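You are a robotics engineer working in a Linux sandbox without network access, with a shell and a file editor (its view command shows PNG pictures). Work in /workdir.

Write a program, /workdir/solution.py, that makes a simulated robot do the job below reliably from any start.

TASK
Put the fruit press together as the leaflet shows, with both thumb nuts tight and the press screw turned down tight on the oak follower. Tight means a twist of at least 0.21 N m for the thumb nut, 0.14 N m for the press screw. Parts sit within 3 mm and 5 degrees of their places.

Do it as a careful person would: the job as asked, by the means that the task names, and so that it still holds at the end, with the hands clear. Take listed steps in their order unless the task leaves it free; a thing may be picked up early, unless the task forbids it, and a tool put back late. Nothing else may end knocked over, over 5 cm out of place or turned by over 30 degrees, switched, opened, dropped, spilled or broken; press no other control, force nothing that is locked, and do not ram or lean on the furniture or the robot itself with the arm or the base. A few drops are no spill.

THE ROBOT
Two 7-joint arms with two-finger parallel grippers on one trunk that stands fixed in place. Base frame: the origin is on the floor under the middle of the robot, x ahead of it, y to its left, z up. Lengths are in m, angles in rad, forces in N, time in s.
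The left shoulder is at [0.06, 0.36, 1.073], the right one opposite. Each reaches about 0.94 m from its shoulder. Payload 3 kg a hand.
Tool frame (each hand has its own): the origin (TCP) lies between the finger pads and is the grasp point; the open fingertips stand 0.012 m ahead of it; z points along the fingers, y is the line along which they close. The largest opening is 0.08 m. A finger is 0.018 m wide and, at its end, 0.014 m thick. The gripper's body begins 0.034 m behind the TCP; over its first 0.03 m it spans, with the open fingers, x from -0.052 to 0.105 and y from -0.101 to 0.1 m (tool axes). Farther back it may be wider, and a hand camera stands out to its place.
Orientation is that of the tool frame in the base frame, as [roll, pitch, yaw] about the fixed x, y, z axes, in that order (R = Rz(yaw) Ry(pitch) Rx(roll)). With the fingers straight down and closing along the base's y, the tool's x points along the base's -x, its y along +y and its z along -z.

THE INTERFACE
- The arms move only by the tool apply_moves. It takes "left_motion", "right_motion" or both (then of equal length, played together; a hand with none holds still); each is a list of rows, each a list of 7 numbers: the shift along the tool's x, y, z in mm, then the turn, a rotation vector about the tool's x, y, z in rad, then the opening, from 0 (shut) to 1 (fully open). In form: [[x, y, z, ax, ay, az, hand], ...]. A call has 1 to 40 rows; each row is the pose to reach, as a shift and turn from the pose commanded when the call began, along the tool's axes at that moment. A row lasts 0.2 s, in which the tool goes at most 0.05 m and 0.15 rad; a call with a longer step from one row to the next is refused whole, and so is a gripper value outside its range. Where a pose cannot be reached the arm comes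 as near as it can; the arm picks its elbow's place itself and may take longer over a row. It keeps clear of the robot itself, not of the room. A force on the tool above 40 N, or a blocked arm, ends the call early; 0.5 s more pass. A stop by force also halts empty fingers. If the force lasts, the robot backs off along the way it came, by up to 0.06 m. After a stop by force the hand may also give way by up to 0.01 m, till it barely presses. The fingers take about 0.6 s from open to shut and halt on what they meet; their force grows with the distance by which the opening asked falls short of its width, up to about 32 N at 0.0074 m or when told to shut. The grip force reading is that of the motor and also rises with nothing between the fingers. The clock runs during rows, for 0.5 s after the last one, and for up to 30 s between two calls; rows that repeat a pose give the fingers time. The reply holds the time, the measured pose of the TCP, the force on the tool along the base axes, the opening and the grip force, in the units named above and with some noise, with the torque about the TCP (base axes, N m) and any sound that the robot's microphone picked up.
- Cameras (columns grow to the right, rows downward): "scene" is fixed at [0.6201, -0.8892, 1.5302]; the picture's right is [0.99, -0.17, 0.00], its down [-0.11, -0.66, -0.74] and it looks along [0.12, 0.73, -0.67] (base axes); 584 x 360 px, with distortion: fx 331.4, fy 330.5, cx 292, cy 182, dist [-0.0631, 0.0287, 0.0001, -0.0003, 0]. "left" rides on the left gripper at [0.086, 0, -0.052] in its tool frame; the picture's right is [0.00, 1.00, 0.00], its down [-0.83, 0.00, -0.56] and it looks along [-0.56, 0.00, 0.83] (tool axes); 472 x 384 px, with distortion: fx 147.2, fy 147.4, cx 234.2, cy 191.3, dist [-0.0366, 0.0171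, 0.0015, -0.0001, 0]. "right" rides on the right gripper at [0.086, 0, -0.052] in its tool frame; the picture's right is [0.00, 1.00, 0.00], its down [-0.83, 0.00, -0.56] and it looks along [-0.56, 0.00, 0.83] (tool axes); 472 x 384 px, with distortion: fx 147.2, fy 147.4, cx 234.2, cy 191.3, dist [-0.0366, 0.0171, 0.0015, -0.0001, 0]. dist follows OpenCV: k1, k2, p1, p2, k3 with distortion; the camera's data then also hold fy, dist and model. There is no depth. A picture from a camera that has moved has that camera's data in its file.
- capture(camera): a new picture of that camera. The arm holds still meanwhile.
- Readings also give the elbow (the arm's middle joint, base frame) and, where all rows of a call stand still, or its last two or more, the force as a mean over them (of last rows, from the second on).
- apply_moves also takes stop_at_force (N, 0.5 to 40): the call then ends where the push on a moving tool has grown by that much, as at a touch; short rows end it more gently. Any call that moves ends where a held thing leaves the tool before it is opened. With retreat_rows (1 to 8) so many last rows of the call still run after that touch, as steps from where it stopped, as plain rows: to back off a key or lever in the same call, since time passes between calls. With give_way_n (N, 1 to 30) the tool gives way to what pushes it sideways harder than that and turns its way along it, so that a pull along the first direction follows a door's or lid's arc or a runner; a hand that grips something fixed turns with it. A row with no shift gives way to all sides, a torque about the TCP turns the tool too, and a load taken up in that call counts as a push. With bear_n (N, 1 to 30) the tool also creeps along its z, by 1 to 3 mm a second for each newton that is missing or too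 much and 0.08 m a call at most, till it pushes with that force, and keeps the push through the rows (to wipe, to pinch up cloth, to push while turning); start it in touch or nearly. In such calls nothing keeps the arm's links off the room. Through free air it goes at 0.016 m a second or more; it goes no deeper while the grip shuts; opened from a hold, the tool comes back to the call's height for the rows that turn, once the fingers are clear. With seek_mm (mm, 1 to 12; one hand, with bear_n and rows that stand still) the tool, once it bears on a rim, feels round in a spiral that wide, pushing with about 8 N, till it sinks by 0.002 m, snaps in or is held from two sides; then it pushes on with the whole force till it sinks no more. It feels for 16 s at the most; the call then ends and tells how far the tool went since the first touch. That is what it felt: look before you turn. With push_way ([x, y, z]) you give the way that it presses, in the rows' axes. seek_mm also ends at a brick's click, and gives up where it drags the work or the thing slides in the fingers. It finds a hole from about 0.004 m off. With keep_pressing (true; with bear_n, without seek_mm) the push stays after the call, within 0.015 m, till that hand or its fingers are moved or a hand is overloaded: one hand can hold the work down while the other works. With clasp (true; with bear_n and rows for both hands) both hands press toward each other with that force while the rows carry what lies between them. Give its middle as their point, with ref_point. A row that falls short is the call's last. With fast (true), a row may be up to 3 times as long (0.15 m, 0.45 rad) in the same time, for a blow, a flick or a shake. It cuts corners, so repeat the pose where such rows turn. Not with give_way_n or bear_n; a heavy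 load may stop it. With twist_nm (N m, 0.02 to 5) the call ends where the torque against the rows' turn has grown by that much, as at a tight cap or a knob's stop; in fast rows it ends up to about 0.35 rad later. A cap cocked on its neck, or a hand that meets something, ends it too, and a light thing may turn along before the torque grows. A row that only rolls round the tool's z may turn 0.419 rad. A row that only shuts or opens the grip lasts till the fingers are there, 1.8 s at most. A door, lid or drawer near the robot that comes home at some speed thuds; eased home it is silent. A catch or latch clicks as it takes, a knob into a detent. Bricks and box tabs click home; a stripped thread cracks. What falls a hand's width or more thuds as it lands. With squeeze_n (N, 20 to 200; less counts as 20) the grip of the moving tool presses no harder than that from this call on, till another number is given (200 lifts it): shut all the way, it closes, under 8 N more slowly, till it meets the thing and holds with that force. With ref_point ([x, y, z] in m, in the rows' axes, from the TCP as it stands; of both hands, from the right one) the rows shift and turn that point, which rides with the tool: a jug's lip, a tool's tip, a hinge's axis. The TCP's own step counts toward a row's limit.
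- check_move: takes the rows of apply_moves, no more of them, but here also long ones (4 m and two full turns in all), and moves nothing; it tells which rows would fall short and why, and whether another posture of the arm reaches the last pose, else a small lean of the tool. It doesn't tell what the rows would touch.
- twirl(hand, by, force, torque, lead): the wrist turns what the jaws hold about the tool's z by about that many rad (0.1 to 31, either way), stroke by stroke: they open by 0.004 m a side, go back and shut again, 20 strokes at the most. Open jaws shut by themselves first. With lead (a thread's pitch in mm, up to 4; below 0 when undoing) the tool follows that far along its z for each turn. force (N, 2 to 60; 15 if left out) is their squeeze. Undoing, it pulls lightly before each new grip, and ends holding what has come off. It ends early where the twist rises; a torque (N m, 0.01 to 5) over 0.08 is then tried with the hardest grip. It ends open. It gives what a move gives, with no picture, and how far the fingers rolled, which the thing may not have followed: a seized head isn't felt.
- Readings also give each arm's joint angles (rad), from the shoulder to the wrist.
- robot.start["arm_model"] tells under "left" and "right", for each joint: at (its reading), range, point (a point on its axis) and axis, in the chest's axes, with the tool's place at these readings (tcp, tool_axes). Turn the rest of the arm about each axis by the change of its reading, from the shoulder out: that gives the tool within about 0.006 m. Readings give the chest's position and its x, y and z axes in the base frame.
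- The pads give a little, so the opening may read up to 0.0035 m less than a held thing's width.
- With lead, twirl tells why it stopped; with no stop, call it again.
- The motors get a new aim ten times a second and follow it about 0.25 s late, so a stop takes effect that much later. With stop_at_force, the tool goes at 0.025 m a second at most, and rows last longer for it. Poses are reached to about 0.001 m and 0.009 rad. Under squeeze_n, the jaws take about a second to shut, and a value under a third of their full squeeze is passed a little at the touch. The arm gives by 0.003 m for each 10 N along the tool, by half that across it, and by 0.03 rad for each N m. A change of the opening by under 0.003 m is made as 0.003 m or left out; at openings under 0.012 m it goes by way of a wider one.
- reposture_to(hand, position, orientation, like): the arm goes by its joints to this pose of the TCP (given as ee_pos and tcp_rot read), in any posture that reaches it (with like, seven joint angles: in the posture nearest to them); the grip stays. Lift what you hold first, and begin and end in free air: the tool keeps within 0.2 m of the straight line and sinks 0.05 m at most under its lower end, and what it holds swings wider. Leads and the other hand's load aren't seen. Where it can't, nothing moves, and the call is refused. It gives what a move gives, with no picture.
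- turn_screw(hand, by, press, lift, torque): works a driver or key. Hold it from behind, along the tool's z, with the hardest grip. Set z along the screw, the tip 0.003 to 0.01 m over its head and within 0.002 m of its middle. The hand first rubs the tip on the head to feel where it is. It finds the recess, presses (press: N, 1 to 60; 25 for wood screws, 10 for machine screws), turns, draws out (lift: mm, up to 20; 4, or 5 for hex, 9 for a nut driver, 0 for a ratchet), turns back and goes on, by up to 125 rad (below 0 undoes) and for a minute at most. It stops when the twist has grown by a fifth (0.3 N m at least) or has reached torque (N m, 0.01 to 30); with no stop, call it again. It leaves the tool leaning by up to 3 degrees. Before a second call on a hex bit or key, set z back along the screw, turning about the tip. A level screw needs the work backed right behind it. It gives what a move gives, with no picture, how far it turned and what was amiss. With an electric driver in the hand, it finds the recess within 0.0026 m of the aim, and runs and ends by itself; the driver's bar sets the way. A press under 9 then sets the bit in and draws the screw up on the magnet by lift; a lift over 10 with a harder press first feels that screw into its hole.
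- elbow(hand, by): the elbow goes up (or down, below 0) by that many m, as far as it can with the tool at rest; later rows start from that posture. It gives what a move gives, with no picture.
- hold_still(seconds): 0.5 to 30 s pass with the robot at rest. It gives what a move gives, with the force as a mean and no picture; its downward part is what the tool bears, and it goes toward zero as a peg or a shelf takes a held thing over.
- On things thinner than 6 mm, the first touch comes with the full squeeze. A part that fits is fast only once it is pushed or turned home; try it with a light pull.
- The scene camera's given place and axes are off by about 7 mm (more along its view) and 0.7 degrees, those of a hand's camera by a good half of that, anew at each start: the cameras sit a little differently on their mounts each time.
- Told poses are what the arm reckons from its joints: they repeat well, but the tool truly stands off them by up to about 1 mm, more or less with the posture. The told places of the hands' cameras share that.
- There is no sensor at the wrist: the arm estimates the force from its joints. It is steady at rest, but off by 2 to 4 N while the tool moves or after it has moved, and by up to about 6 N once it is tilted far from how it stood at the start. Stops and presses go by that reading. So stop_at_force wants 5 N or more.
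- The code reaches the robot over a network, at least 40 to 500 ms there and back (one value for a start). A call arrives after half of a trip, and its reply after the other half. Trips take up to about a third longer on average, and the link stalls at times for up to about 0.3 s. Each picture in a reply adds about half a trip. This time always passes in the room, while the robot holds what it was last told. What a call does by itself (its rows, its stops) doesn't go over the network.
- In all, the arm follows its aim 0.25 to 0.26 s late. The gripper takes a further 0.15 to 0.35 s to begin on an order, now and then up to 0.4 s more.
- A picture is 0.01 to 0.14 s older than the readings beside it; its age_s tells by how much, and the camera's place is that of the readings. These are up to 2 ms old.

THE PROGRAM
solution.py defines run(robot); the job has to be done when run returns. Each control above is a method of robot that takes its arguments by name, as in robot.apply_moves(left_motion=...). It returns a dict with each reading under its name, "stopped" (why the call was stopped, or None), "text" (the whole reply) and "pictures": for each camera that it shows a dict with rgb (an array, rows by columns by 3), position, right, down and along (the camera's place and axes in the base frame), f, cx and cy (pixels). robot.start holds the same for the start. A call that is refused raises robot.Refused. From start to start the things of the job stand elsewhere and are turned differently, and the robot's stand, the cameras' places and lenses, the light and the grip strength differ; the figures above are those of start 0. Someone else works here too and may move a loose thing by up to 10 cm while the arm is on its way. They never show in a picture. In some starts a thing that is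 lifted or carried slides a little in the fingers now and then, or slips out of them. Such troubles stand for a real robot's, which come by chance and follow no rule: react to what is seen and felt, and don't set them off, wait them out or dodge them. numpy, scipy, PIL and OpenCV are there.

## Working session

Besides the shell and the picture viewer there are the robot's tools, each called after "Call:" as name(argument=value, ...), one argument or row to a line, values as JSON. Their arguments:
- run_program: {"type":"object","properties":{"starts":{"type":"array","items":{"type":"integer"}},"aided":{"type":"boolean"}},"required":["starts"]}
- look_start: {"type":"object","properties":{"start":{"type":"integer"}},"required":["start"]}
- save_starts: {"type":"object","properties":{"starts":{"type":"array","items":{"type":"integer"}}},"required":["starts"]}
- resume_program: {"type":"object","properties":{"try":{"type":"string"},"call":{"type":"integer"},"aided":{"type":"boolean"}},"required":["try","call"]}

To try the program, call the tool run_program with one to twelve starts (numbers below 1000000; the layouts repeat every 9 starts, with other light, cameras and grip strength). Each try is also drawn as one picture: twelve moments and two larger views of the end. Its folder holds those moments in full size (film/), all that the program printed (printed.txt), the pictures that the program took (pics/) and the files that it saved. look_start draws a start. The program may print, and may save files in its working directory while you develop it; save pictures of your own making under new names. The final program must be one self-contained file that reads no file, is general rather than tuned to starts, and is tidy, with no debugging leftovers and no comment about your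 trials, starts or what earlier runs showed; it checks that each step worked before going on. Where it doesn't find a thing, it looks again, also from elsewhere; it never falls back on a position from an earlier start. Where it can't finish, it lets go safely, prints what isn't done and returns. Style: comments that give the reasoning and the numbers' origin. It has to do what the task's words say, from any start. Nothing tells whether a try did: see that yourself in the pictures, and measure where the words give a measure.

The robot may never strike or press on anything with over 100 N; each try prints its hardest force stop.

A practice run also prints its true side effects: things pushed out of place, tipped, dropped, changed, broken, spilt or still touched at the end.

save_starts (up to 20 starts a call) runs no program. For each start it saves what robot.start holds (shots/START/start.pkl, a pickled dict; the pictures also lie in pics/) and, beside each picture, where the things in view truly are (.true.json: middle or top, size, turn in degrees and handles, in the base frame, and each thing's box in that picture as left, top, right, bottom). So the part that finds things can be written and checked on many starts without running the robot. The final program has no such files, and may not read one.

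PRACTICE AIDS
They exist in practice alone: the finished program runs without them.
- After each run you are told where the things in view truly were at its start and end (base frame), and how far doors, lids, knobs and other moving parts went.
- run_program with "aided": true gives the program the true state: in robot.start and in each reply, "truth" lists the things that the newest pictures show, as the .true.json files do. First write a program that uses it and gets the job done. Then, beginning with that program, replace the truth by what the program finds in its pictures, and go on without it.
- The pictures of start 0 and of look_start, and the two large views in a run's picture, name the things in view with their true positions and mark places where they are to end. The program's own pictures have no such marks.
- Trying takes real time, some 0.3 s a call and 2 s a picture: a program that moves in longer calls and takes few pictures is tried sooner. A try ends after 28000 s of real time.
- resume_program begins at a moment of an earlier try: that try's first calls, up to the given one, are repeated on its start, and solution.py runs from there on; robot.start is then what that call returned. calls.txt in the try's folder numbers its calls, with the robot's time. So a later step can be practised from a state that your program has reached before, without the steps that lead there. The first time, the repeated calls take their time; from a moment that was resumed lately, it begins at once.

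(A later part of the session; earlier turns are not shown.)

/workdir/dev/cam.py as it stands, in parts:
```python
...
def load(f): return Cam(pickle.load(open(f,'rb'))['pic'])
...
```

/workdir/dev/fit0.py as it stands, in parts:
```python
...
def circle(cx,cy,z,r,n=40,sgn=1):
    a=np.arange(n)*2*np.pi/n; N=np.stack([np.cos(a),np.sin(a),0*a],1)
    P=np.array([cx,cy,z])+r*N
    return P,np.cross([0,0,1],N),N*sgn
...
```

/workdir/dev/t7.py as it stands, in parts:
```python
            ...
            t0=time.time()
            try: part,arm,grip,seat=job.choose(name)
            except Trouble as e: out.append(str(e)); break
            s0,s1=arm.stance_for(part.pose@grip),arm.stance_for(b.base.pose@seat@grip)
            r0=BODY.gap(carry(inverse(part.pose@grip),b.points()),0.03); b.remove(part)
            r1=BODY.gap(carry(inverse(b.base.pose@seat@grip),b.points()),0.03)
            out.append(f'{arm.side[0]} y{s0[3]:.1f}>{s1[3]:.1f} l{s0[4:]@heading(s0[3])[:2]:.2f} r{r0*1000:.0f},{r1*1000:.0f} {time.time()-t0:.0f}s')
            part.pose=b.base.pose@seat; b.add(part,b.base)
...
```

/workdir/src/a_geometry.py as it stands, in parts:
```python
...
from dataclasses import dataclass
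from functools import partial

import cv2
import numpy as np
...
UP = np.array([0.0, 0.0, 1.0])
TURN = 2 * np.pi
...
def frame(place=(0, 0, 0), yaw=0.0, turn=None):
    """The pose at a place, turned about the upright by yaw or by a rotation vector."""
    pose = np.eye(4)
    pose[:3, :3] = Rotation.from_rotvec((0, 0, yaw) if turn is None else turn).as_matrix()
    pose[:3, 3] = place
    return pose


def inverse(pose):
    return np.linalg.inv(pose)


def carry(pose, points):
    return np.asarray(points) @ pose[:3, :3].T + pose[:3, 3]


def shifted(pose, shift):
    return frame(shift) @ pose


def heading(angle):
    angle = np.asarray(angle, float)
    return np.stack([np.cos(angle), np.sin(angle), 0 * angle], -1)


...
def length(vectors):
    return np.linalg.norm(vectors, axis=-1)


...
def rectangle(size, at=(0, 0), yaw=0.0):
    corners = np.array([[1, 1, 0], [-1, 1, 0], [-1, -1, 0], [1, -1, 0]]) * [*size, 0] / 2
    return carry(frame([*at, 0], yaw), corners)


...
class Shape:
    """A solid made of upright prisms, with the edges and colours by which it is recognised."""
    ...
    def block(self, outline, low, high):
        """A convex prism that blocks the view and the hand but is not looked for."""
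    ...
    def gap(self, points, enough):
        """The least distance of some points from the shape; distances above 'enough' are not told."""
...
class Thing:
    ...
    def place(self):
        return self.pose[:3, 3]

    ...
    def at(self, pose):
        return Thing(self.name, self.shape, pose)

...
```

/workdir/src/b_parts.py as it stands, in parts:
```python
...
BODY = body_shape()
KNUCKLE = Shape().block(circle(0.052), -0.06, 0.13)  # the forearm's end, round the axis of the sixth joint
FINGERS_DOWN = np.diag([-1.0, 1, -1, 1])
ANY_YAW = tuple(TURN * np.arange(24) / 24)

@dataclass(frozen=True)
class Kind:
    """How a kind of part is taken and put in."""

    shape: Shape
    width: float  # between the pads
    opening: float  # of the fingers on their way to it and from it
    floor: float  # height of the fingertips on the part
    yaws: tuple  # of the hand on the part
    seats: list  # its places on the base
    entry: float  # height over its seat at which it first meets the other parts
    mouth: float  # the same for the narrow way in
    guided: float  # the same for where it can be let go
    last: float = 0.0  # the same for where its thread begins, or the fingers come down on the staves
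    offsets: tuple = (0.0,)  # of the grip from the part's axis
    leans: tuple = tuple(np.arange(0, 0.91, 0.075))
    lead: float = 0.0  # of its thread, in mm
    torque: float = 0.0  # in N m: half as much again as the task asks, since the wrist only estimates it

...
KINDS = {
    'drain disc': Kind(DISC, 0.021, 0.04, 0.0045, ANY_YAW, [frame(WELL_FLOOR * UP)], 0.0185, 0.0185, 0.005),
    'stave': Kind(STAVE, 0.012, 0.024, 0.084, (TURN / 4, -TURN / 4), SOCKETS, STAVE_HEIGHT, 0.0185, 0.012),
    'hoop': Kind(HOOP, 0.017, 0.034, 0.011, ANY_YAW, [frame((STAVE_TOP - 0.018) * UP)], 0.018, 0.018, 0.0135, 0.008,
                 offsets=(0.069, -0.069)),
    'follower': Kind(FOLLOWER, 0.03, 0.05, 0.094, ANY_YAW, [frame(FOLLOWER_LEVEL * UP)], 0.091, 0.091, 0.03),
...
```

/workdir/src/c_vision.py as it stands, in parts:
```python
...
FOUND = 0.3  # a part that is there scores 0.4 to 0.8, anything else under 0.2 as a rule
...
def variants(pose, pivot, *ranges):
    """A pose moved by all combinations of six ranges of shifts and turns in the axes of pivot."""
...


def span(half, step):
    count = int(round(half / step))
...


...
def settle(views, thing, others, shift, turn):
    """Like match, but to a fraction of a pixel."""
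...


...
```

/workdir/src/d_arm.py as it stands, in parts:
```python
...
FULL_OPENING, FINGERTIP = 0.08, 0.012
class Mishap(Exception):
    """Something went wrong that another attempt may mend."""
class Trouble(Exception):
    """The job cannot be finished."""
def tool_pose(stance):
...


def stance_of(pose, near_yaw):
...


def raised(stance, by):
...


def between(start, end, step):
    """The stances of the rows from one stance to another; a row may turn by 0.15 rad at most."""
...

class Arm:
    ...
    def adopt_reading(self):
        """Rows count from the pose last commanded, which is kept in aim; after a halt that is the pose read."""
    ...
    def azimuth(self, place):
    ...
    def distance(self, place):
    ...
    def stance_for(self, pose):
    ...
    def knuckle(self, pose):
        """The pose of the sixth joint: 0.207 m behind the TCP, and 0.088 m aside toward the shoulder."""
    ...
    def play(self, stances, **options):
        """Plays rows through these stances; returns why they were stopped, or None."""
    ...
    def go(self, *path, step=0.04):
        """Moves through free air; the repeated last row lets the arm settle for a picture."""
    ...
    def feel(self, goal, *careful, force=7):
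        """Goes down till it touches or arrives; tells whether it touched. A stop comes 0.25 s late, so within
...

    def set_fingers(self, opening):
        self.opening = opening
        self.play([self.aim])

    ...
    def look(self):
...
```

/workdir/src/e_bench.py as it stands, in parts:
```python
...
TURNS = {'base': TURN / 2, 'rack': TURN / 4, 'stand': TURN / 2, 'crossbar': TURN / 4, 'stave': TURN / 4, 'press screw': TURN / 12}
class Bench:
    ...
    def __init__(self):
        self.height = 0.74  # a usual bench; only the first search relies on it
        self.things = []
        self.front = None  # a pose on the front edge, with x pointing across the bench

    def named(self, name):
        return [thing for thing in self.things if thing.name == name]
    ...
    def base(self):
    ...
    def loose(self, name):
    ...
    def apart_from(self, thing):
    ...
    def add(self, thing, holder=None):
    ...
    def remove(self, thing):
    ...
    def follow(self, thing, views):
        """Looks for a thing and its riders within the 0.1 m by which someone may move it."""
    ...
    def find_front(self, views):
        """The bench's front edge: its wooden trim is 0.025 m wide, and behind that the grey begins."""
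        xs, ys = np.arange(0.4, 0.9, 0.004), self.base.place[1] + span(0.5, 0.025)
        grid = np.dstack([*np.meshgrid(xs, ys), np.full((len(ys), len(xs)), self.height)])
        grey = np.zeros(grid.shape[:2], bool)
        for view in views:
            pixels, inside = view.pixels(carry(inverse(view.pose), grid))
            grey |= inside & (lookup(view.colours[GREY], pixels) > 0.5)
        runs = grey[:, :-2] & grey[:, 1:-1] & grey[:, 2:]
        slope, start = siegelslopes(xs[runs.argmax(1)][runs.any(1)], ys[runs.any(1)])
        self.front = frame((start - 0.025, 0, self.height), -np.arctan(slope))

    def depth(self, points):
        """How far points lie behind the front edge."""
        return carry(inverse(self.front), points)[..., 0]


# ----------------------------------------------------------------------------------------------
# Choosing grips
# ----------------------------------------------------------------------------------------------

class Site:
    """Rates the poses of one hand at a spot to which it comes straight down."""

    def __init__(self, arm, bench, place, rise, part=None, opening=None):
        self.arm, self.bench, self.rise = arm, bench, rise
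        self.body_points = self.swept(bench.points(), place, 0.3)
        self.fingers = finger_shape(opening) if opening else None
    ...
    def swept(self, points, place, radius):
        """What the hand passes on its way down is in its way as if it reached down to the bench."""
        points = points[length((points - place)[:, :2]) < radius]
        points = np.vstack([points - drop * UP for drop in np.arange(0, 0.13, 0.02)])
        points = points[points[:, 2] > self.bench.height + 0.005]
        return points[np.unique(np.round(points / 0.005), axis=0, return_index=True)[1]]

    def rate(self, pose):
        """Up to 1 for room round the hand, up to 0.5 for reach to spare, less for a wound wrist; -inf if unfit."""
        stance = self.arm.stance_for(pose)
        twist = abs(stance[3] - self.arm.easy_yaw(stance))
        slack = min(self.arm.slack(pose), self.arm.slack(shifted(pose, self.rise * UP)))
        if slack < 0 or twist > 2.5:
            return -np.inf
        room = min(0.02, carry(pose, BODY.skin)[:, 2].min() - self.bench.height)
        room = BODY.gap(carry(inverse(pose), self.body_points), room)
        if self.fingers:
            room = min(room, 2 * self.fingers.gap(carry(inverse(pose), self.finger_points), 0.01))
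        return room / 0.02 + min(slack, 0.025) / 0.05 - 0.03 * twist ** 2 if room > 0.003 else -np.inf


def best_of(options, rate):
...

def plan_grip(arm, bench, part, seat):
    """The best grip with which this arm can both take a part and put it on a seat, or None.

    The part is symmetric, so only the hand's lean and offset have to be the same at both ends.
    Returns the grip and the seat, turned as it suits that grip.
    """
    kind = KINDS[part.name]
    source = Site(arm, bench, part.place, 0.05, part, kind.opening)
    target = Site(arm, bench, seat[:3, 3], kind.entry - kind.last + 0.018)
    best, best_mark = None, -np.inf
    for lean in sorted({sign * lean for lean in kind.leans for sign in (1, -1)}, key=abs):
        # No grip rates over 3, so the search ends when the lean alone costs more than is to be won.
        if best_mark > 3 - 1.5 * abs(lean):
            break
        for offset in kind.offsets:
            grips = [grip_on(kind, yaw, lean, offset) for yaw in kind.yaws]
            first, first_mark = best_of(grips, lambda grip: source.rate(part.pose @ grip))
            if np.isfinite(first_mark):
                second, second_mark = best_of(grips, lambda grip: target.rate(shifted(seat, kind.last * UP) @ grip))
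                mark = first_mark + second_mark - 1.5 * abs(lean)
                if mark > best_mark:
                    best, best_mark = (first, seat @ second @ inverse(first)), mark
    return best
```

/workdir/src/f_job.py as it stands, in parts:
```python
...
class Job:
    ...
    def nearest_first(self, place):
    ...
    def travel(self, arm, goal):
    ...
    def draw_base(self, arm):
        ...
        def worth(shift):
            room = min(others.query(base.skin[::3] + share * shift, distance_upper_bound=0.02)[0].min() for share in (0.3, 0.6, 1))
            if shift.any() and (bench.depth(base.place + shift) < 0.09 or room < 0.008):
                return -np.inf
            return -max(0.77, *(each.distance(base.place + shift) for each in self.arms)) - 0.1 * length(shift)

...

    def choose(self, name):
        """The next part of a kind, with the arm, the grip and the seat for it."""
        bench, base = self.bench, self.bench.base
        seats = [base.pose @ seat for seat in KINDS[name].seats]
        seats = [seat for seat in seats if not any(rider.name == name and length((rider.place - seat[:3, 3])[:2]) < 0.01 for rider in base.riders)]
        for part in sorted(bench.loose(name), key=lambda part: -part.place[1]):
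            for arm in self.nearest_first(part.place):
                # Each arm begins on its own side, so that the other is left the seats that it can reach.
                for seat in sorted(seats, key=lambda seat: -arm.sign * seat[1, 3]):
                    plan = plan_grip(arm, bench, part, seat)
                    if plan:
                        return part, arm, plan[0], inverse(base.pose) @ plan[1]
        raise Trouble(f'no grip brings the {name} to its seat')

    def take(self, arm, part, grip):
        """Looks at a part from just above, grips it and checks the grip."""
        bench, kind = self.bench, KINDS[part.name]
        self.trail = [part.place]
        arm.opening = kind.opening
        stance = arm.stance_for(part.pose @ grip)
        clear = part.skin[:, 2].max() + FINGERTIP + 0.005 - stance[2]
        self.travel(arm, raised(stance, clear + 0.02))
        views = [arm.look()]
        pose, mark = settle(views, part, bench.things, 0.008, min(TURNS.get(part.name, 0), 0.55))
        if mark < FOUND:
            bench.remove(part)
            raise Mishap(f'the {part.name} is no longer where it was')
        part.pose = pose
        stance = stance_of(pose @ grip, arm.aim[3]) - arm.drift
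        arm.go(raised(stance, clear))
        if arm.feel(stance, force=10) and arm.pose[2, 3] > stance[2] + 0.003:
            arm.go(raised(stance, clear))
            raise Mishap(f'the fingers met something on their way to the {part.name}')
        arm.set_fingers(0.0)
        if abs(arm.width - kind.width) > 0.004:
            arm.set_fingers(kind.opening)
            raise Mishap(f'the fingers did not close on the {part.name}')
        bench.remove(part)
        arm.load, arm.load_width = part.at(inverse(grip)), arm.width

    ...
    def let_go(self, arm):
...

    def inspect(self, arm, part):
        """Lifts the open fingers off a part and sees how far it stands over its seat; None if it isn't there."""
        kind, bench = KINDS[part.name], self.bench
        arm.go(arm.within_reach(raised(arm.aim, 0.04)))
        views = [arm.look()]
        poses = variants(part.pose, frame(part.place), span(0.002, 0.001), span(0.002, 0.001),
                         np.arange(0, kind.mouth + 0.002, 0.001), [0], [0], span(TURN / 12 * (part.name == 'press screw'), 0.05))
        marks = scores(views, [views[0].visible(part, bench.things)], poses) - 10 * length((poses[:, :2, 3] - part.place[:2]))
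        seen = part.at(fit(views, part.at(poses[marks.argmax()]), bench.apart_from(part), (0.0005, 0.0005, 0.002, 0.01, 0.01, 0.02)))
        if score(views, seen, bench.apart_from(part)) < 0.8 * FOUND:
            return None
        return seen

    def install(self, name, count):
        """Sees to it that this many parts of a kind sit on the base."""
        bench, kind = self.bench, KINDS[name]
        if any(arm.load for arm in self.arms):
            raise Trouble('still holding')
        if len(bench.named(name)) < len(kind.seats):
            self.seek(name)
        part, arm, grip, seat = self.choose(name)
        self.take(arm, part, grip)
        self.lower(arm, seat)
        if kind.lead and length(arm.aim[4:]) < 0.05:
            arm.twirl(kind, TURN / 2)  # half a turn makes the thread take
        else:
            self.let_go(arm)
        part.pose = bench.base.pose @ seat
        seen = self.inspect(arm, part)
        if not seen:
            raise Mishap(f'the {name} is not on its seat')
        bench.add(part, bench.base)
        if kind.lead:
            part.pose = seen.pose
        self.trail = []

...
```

View /workdir/tmp/a.png

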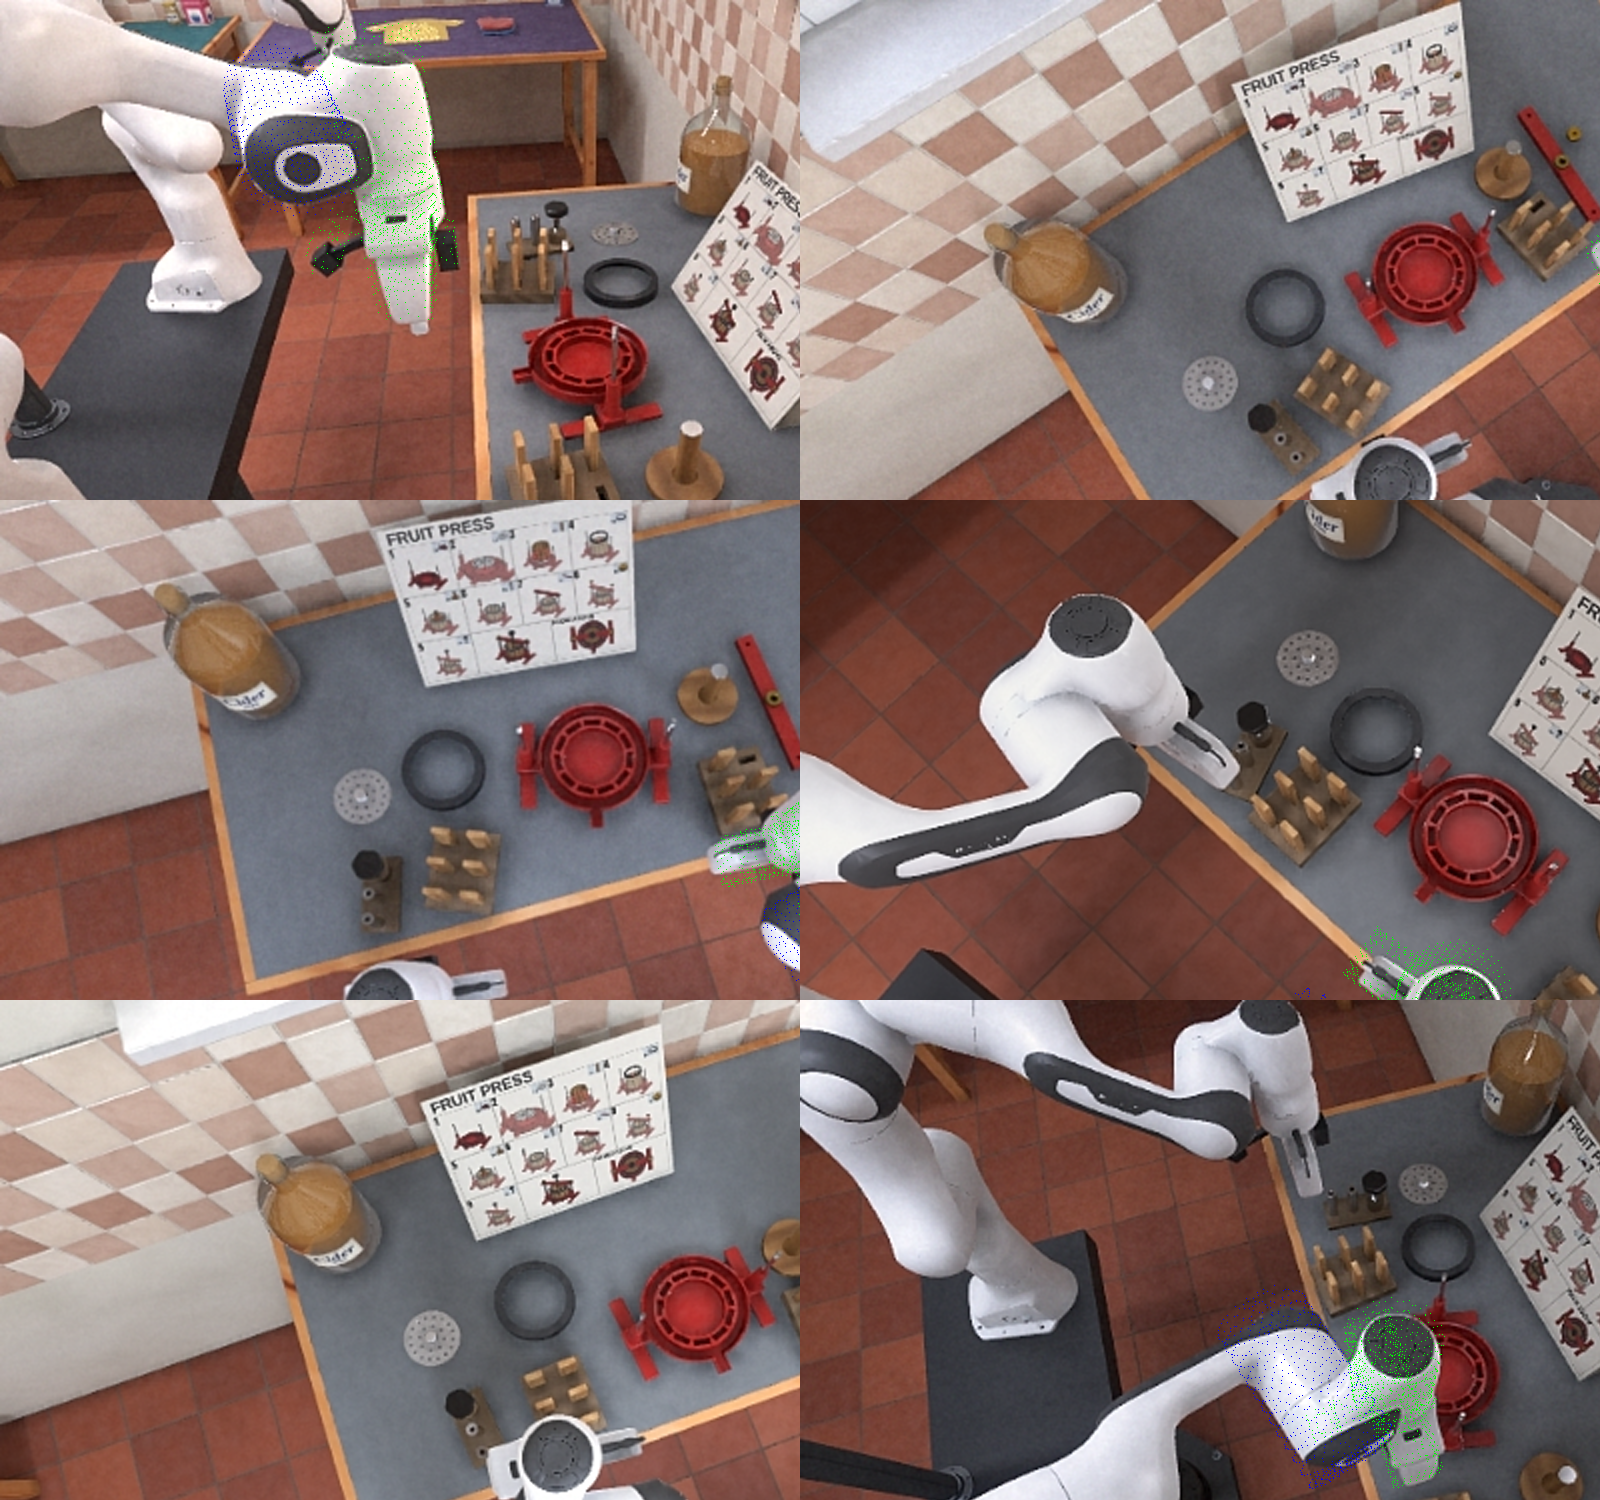

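```bash
cd /workdir; python3 - <<'E'
s=open('src/b_parts.py').read()
s=s.replace("KNUCKLE = Shape().block(circle(0.052), -0.06, 0.13)  # the forearm's end, round the axis of the sixth joint\n",'''# The forearm's end, round the axis of the sixth joint; it bulges toward the robot's middle.
KNUCKLES = {side: Shape().block(circle(0.052), *ends).block(rectangle((0.1, 0.088), (0, -0.044)), -0.052, 0.052)
            for side, ends in (('left', (-0.13, 0.055)), ('right', (-0.055, 0.13)))}
''')
open('src/b_parts.py','w').write(s)
s=open('src/e_bench.py').read()
s=s.replace('''        if self.fingers:
''','''        room = KNUCKLES[self.arm.side].gap(carry(inverse(self.arm.knuckle(pose)), self.body_points), room)
        if self.fingers:
''')
open('src/e_bench.py','w').write(s)
s=open('src/f_job.py').read()
s=s.replace("bench.depth(base.place + shift) < 0.09 or","bench.depth(base.place + shift) < 0.095 or").replace("-max(0.77, *(each","-max(0.72, *(each")
s=s.replace('''                # Each arm begins on its own side, so that the other is left the seats that it can reach.
                for seat in sorted(seats, key=lambda seat: -arm.sign * seat[1, 3]):''','''                # Each arm leaves the other one the seats that are nearest to it.
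                other = self.arms[arm is self.arms[0]]
                for seat in sorted(seats, key=lambda seat: -other.distance(seat[:3, 3])):''')
open('src/f_job.py','w').write(s)
E
sed -i 's/r1=BODY.gap(carry(inverse(b.base.pose@seat@grip)/r1=BODY.gap(carry(inverse(shifted(b.base.pose,kind.last*UP)@seat@grip)/; s/ {time.time()-t0:.0f}s//; s/out.append(str(e))/out.append(str(e)+str([job.nearest_first(p.place)[0].distance(p.place).round(3) for p in b.loose(name)]))/' dev/t7.py
python3 dev/t7.py 1 2 3 4 5 6 7 8 9 | sed 's/np.float64//g; s/ y[-0-9.]*>[-0-9.]*//g; s/l0.00 //g' | tr '\n' ';' | sed 's/;\([0-9] pull\)/\n\1/g'
```

```text
1 pull [-0.11  -0.016  0.   ] [0.662 0.109 0.74 ] depth 0.1 [(0.653), (0.763)];   drain disc l r30,30;   stave l l-0.30 r17,13 | l r25,25 | l r25,18 | l r25,25 | l l0.53 r22,12 | l r25,18 | r l0.38 r15,5 | r r25,25 | r l-0.15 r24,16 | r r25,25 | r r25,25;   hoop l r30,30;   follower r l0.60 r21,23;   sleeve l l0.15 r20,11 | l r27,10;   crossbar no grip brings the crossbar to its seat[(0.831)];   thumb nut r l-0.60 r5,30 | r l0.37 r30,30;   press screw l r28,30
2 pull [-0.14  -0.021  0.   ] [0.678 0.003 0.74 ] depth 0.109 [(0.713), (0.717)];   drain disc l l0.15 r30,25;   stave l r25,18 | l r25,25 | l l0.53 r22,12 | l r25,25 | l r25,25 | l r25,18 | r r25,25 | r l0.38 r15,5 | r r25,25 | r l-0.15 r24,16 | r r25,25;   hoop l r30,30;   follower r l0.60 r21,23;   sleeve l r27,10 | l l0.15 r20,11;   crossbar r l-0.30 r20,30;   thumb nut r r30,30 | r l0.23 r30,30;   press screw l r28,30
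3 pull [-0.17   0.025  0.   ] [ 0.657 -0.105  0.74 ] depth 0.095 [(0.757), (0.65)];   drain disc no grip brings the drain disc to its seat[(0.888)];   stave l l0.53 r22,30 | l r25,18 | l l-0.38 r15,6 | l r20,25 | l l0.45 r23,9 | l l-0.15 r24,16 | r l-0.30 r23,13 | r r25,18 | r r25,25 | r r25,25 | r l-0.15 r24,16;   hoop l l-0.45 r20,28;   follower r l0.22 r21,30;   sleeve l l0.15 r20,11 | l l0.38 r27,13;   crossbar r r22,30;   thumb nut r r23,30 | r r23,30;   press screw l r28,30
4 pull [-0.1   -0.015  0.   ] [ 0.679 -0.001  0.74 ] depth 0.103 [(0.716), (0.715)];   drain disc l l0.23 r30,23;   stave l l0.07 r24,30 | l r25,18 | l r25,25 | l l0.53 r22,12 | l r25,18 | l r25,25 | r l0.38 r10,5 | r r22,25 | r r25,25 | r r25,25 | r r25,25;   hoop l r30,30;   follower r l0.22 r21,30;   sleeve l l0.15 r20,11 | l l0.22 r27,11;   crossbar r r22,30;   thumb nut r l0.37 r22,30 | r l0.15 r30,30;   press screw l r28,30
5 pull [-0.11   0.016  0.   ] [ 0.683 -0.062  0.74 ] depth 0.096 [(0.753), (0.691)];   drain disc l l-0.37 r10,18;   stave l r25,18 | l l0.45 r15,15 | l l0.53 r22,12 | l r25,25 | l l-0.15 r22,5 | l r25,25 | r l-0.23 r24,8 | r r25,25 | r l-0.37 r23,5 | r r25,25 | r l-0.15 r24,16;   hoop l r18,30;   follower r l0.45 r21,30;   sleeve l r27,10 | l l0.30 r25,12;   crossbar r r22,30;   thumb nut r r23,30 | r l0.07 r24,30;   press screw l r28,30
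6 pull [-0.1    0.015  0.   ] [ 0.688 -0.065  0.74 ] depth 0.099 [(0.758), (0.693)];   drain disc l l-0.37 r18,18;   stave l l0.38 r20,30 | l r25,18 | l l-0.53 r16,12 | l r25,25 | l l-0.45 r23,9 | l l-0.15 r24,16 | r l-0.23 r21,8 | r r25,18 | r r20,25 | r r25,25 | r l-0.15 r24,16;   hoop l l0.22 r21,30;   follower r l0.23 r21,30;   sleeve l r27,10 | l l0.37 r28,13;   crossbar r l-0.23 r21,30;   thumb nut r r23,30 | r l0.37 r30,17;   press screw l r28,30
7 pull [-0.08  0.    0.  ] [ 0.675 -0.012  0.74 ] depth 0.105 [(0.719), (0.706)];   drain disc l l-0.30 r24,20;   stave l l0.15 r24,30 | l r25,18 | l r25,25 | l l0.53 r22,12 | l r25,18 | l r25,25 | r r25,25 | r l0.38 r15,5 | r r20,25 | r l-0.15 r24,16 | r r25,25;   hoop l l0.30 r20,30;   follower r l0.07 r22,30;   sleeve l l0.15 r20,11 | l l0.15 r23,11;   crossbar r r22,29;   thumb nut r r23,30 | r l0.07 r30,30;   press screw l r28,30
8 pull [-0.14  -0.021  0.   ] [0.682 0.098 0.74 ] depth 0.104 [(0.674), (0.772)];   drain disc l l0.30 r20,19;   stave l l-0.22 r19,8 | l r25,25 | l r25,18 | l r25,25 | l l0.53 r22,12 | l r24,18 | r l0.38 r15,5 | r r25,25 | r r21,13 | r r25,25 | r r25,25;   hoop l r30,30;   follower r l0.67 r21,18;   sleeve l r27,10 | l l0.15 r20,11;   crossbar r l0.07 r19,21;   thumb nut r r30,30 | r l0.37 r30,30;   press screw l r28,30
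9 pull [-0.1    0.015  0.   ] [ 0.668 -0.026  0.74 ] depth 0.099 [(0.72), (0.693)];   drain disc l l-0.45 r20,12;   stave l l-0.15 r20,2 | l l0.07 r24,22 | l r25,18 | l r25,25 | l l0.53 r22,12 | l r25,18 | r l-0.37 r23,5 | r r25,25 | r r25,25 | r r25,25 | r r25,25;   hoop l r30,30;   follower r l0.22 r21,30;   sleeve l l0.15 r20,11 | l l0.30 r30,12;   crossbar r l0.07 r22,21;   thumb nut r r30,30 | r l0.07 r30,30;   press screw l r28,30;
```

```bash
cd /workdir; python3 - <<'E'
s=open('src/e_bench.py').read()
s=s.replace("return room / 0.02 + min(slack, 0.025) / 0.05 - 0.03 * twist ** 2 if room > 0.003 else -np.inf","return 1.3 - 0.006 / room + min(slack, 0.025) / 0.05 - 0.03 * twist ** 2 if room > 0.003 else -np.inf")
s=s.replace("np.round(points / 0.005)","np.round(points / (0.003, 0.003, 0.005))")
s=s.replace('''def plan_grip(arm, bench, part, seat):
    """The best grip with which this arm can both take a part and put it on a seat, or None.

    The part is symmetric, so only the hand's lean and offset have to be the same at both ends.
    Returns the grip and the seat, turned as it suits that grip.
    """''','''@dataclass
class Plan:
    mark: float = -np.inf
    arm: Arm = None
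    part: Thing = None
    grip: np.ndarray = None
    seat: np.ndarray = None

    def __bool__(self):
        return bool(np.isfinite(self.mark))


def plan_grip(arm, bench, part, seat, last, entry):
    """The best grip with which this arm can take a part and lower it from entry to last over a seat.

    The part is symmetric, so only the hand's lean and offset have to be the same at both ends;
    the plan's seat is turned as it suits the hand there.
    """''')
s=s.replace("kind.entry - kind.last + 0.018","entry - last + 0.018").replace("shifted(seat, kind.last * UP)","shifted(seat, last * UP)")
s=s.replace("best, best_mark = None, -np.inf","best = Plan()").replace("if best_mark > 3","if best.mark > 3").replace('''                if mark > best_mark:
                    best, best_mark = (first, seat @ second @ inverse(first)), mark''','''                if mark > best.mark:
                    best = Plan(mark, arm, part, first, seat @ second @ inverse(first))''')
s=s.replace('''self.base.place[1] + span(0.5, 0.025)''','''self.base.place[1] + span(0.65, 0.025)''')
s=s.replace('''        self.front = frame((start - 0.025, 0, self.height), -np.arctan(slope))
''','''        self.front = frame((start - 0.025, 0, self.height), -np.arctan(slope))
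        self.ends = ys[runs.any(1) & (abs(xs[runs.argmax(1)] - start - slope * ys) < 0.02)][[0, -1]]
''').replace('''with x pointing across the bench
''','''with x pointing across the bench
        self.ends = None  # how far along that edge the bench has been seen
''')
s=s.replace('''        return carry(inverse(self.front), points)[..., 0]
''','''        return carry(inverse(self.front), points)[..., 0]

    def free_places(self, part, near):
        """Upright poses for a part with room round it, the nearest first. They keep to the bench's
        first 0.33 m, where the parts lie; farther back stand the leaflet and whatever else."""
        others = cKDTree(np.vstack([thing.skin[:, :2] for thing in self.apart_from(part)]))
        poses = variants(self.front, self.front, np.arange(0.06, 0.3, 0.03), np.arange(*self.ends + (0.08, -0.08), 0.03),
                         [0], [0], [0], (0, TURN / 4) if part.name in ('stave', 'crossbar') else [0])
        for pose in sorted(poses, key=lambda pose: length(pose[:3, 3] - near)):
            skin = carry(pose, part.shape.skin[::3])
            if 0.02 < self.depth(skin).min() and self.depth(skin).max() < 0.33 and others.query(skin[:, :2])[0].min() > 0.03:
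                yield pose
''')
open('src/e_bench.py','w').write(s)

s=open('src/f_job.py').read()
a=s.index("    def choose(self"); b=s.index("    def take(self")
s=s[:a]+'''    def plan_seat(self, part, seat):
        kind = KINDS[part.name]
        plans = (plan_grip(arm, self.bench, part, seat, kind.last, kind.entry) for arm in self.nearest_first(part.place))
        return next(filter(None, plans), Plan())

    def choose(self, part):
        """The plan that brings a part to a free seat: to the one that suits it best as against the
        part that lies farthest from it, which is likely the other arm's."""
        bench, base = self.bench, self.bench.base
        taken = [rider.place for rider in base.riders if rider.name == part.name]
        seats = [seat for seat in base.pose @ KINDS[part.name].seats if all(length((place - seat[:3, 3])[:2]) > 0.01 for place in taken)]
        rival = max(bench.loose(part.name), key=lambda other: length(other.place - part.place))
        plans = [plan for plan in (self.plan_seat(part, seat) for seat in seats) if plan]
        if self.nearest_first(rival.place) == self.nearest_first(part.place):
            # The tightest seat is best filled while its neighbours are empty.
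            return min(plans, key=lambda plan: plan.mark, default=Plan())
        return max(plans, key=lambda plan: plan.mark - max(-3, self.plan_seat(rival, plan.seat).mark), default=Plan())

    def bring_nearer(self, part):
        """Puts a part that no one grip brings to its seat down where one does, or drags it into reach."""
        bench = self.bench
        for arm in self.nearest_first(part.place):
            if plan_grip(arm, bench, part, part.pose, 0, 0):
                for pose in islice(bench.free_places(part, 0.8 * part.place + 0.2 * arm.shoulder), 40):
                    plan = plan_grip(arm, bench, part, pose, 0, 0)
                    if plan and self.choose(part.at(pose)):
                        self.take(arm, part, plan.grip)
                        return self.set_down(arm, plan.seat)
        return self.drag(part)

    def drag(self, part):
        """Draws a part 0.04 m nearer with the shut fingers on its near edge: rubber grips better than the bench."""
        bench, arm = self.bench, self.nearest_first(part.place)[0]
        ahead = arm.azimuth(part.place)
        skin = part.skin
        edge = skin[skin @ heading(ahead) < (skin @ heading(ahead)).min() + 0.022]
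        spot = np.r_[edge[:, :2].mean(0), edge[:, 2].max()]
        site = Site(arm, bench, spot, 0.05, part, 1e-6)
        others = cKDTree(np.vstack([thing.skin for thing in bench.apart_from(part)]))
        shifts = [shift for shift in -0.04 * heading(ahead + np.array([0, 0.5, -0.5, 0.9, -0.9])) if others.query(skin + shift)[0].min() > 0.008]
        poses = [frame(spot + 0.009 * abs(np.sin(lean)) * UP, ahead) @ frame(turn=(0, -lean, 0)) @ frame(yaw=yaw) @ FINGERS_DOWN @ frame(-FINGERTIP * UP)
                 for lean in np.arange(0, 0.8, 0.05) for yaw in (0, TURN / 2)]
        for shift in shifts:
            pose, mark = best_of(poses, lambda pose: site.rate(pose) + site.rate(shifted(pose, shift)))
            if np.isfinite(mark):
                stance, arm.opening = arm.stance_for(pose), 0.0
                self.travel(arm, raised(stance, 0.04))
                self.check_place(arm, part)
                arm.feel(raised(stance, -0.003), stance[2])
                arm.rub(shift)
                arm.go(raised(arm.aim, 0.05))
                part.pose = shifted(part.pose, shift)
                if not bench.follow(part, [arm.look()]):
                    bench.remove(part)
                return
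        raise Trouble(f'the {part.name} is out of reach')

    def check_place(self, arm, part):
        pose, mark = settle([arm.look()], part, self.bench.things, 0.008, min(TURNS.get(part.name, 0), 0.55))
        if mark < FOUND:
            self.bench.remove(part)
            raise Mishap(f'the {part.name} is no longer where it was')
        part.pose = pose

'''+s[b:]
s=s.replace('''        views = [arm.look()]
        pose, mark = settle(views, part, bench.things, 0.008, min(TURNS.get(part.name, 0), 0.55))
        if mark < FOUND:
            bench.remove(part)
            raise Mishap(f'the {part.name} is no longer where it was')
        part.pose = pose
        stance = stance_of(pose @ grip,''','''        self.check_place(arm, part)
        stance = stance_of(part.pose @ grip,''')
s=s.replace("        self.trail = [part.place]\n        arm.opening = kind.opening","        arm.opening = kind.opening")
s=s.replace('''        if any(arm.load for arm in self.arms):
            raise Trouble('still holding')
''','''        self.empty_hands()
''').replace('''        part, arm, grip, seat = self.choose(name)
        self.take(arm, part, grip)
''','''        part = max(bench.loose(name), key=lambda part: part.place[1])
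        self.trail = [part.place]
        plan = self.choose(part)
        if not plan:
            self.bring_nearer(part)
            raise Mishap(f'the {name} had to be brought nearer first')
        arm, seat = plan.arm, inverse(bench.base.pose) @ plan.seat
        self.take(arm, part, plan.grip)
''')
s=s.replace('''    def inspect(self''','''    def set_down(self, arm, pose):
        part, stance = arm.load.at(pose), arm.stance_for(pose @ inverse(arm.load.pose))
        self.trail.insert(0, part.place)
        self.travel(arm, raised(stance, 0.02))
        arm.feel(raised(stance, -0.005), stance[2])
        self.let_go(arm)
        self.bench.add(part)

    def empty_hands(self):
        """Sets what a hand still holds down on a free place of the bench."""
        for arm in self.arms:
            if arm.load:
                for pose in islice(self.bench.free_places(arm.load, arm.aim[:3]), 60):
                    site = Site(arm, self.bench, pose[:3, 3], 0.02)
                    poses = [pose @ frame(yaw=yaw - KINDS[arm.load.name].yaws[0]) for yaw in KINDS[arm.load.name].yaws]
                    pose, mark = best_of(poses, lambda pose: site.rate(pose @ inverse(arm.load.pose)))
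                    if mark > 0:
                        self.set_down(arm, pose)
                        break
                else:
                    raise Trouble(f'there is no room to put the {arm.load.name} down')

    def inspect(self''')
open('src/f_job.py','w').write(s)
s=open('src/d_arm.py').read()
s=s.replace('''    def set_fingers(self''','''    def rub(self, shift):
        """Moves sideways while bearing down with 8 N."""
        down = (-tool_pose(self.aim)[2, :3]).tolist()
        self.play([self.aim] * 4 + between(self.aim, self.aim + np.r_[shift, 0, 0, 0], 0.003), bear_n=8, push_way=down)
        self.adopt_reading()

    def set_fingers(self''')
open('src/d_arm.py','w').write(s)
s=open('src/a_geometry.py').read()
s=s.replace("from functools import partial\n","from functools import partial\nfrom itertools import islice\n")
open('src/a_geometry.py','w').write(s)
s=open('dev/t7.py').read()
a=s.index("            try: part,arm"); b=s.index("            s0,s1=")
s=s[:a]+'''            part=max(b.loose(name),key=lambda p:p.place[1]); plan=job.choose(part)
            if not plan:
                job.travel=lambda a,s: (setattr(a,'aim',s),print('travel',s.round(3))); job.check_place=lambda *a:0
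                job.take=lambda a,p,g: print('take',a.stance_for(p.pose@g).round(3)); job.set_down=lambda a,s: (setattr(part,'pose',s),print('down',s[:3,3]))
                for a in job.arms: a.feel=a.rub=a.go=a.look=lambda *x,**k:0
                job.bring_nearer(part); plan=job.choose(part)
                if not plan: out.append('FAIL'); break
            arm,grip,seat=plan.arm,plan.grip,inverse(b.base.pose)@plan.seat
'''+s[b:].replace("{r1*1000:.0f}'","{r1*1000:.0f} {time.time()-t0:.0f}s'")
open('dev/t7.py','w').write(s)
E
python3 dev/t7.py 1 3 5 9 | sed 's/np.float64//g; s/ y[-0-9.]*>[-0-9.]*//g; s/l0.00 //g; s/ 0s//g' | tr '\n' ';' | sed 's/;\([0-9] pull\)/\n\1/g'
```

```text
1 pull [-0.11  -0.016  0.   ] [0.662 0.109 0.74 ] depth 0.1 [(0.653), (0.763)];   drain disc l r30,30;   stave l l-0.30 r17,13 3s | l r25,18 2s | l r25,25 2s | l r25,25 1s | l r25,25 1s | l r25,25 1s | r l0.45 r13,9 1s | r l-0.45 r13,9 | r r25,18 | r r25,25 | r r25,25;   hoop l r30,30;   follower r l0.60 r21,23 1s;   sleeve l r16,10 2s | l r27,10 1s;Traceback (most recent call last):
  File "/workdir/dev/t7.py", line 26, in <module>
    job.bring_nearer(part); plan=job.choose(part)
    ~~~~~~~~~~~~~~~~^^^^^^
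  File "all", line 1228, in bring_nearer
  File "all", line 942, in free_places
TypeError: unsupported operand type(s) for +: 'NoneType' and 'tuple'
```

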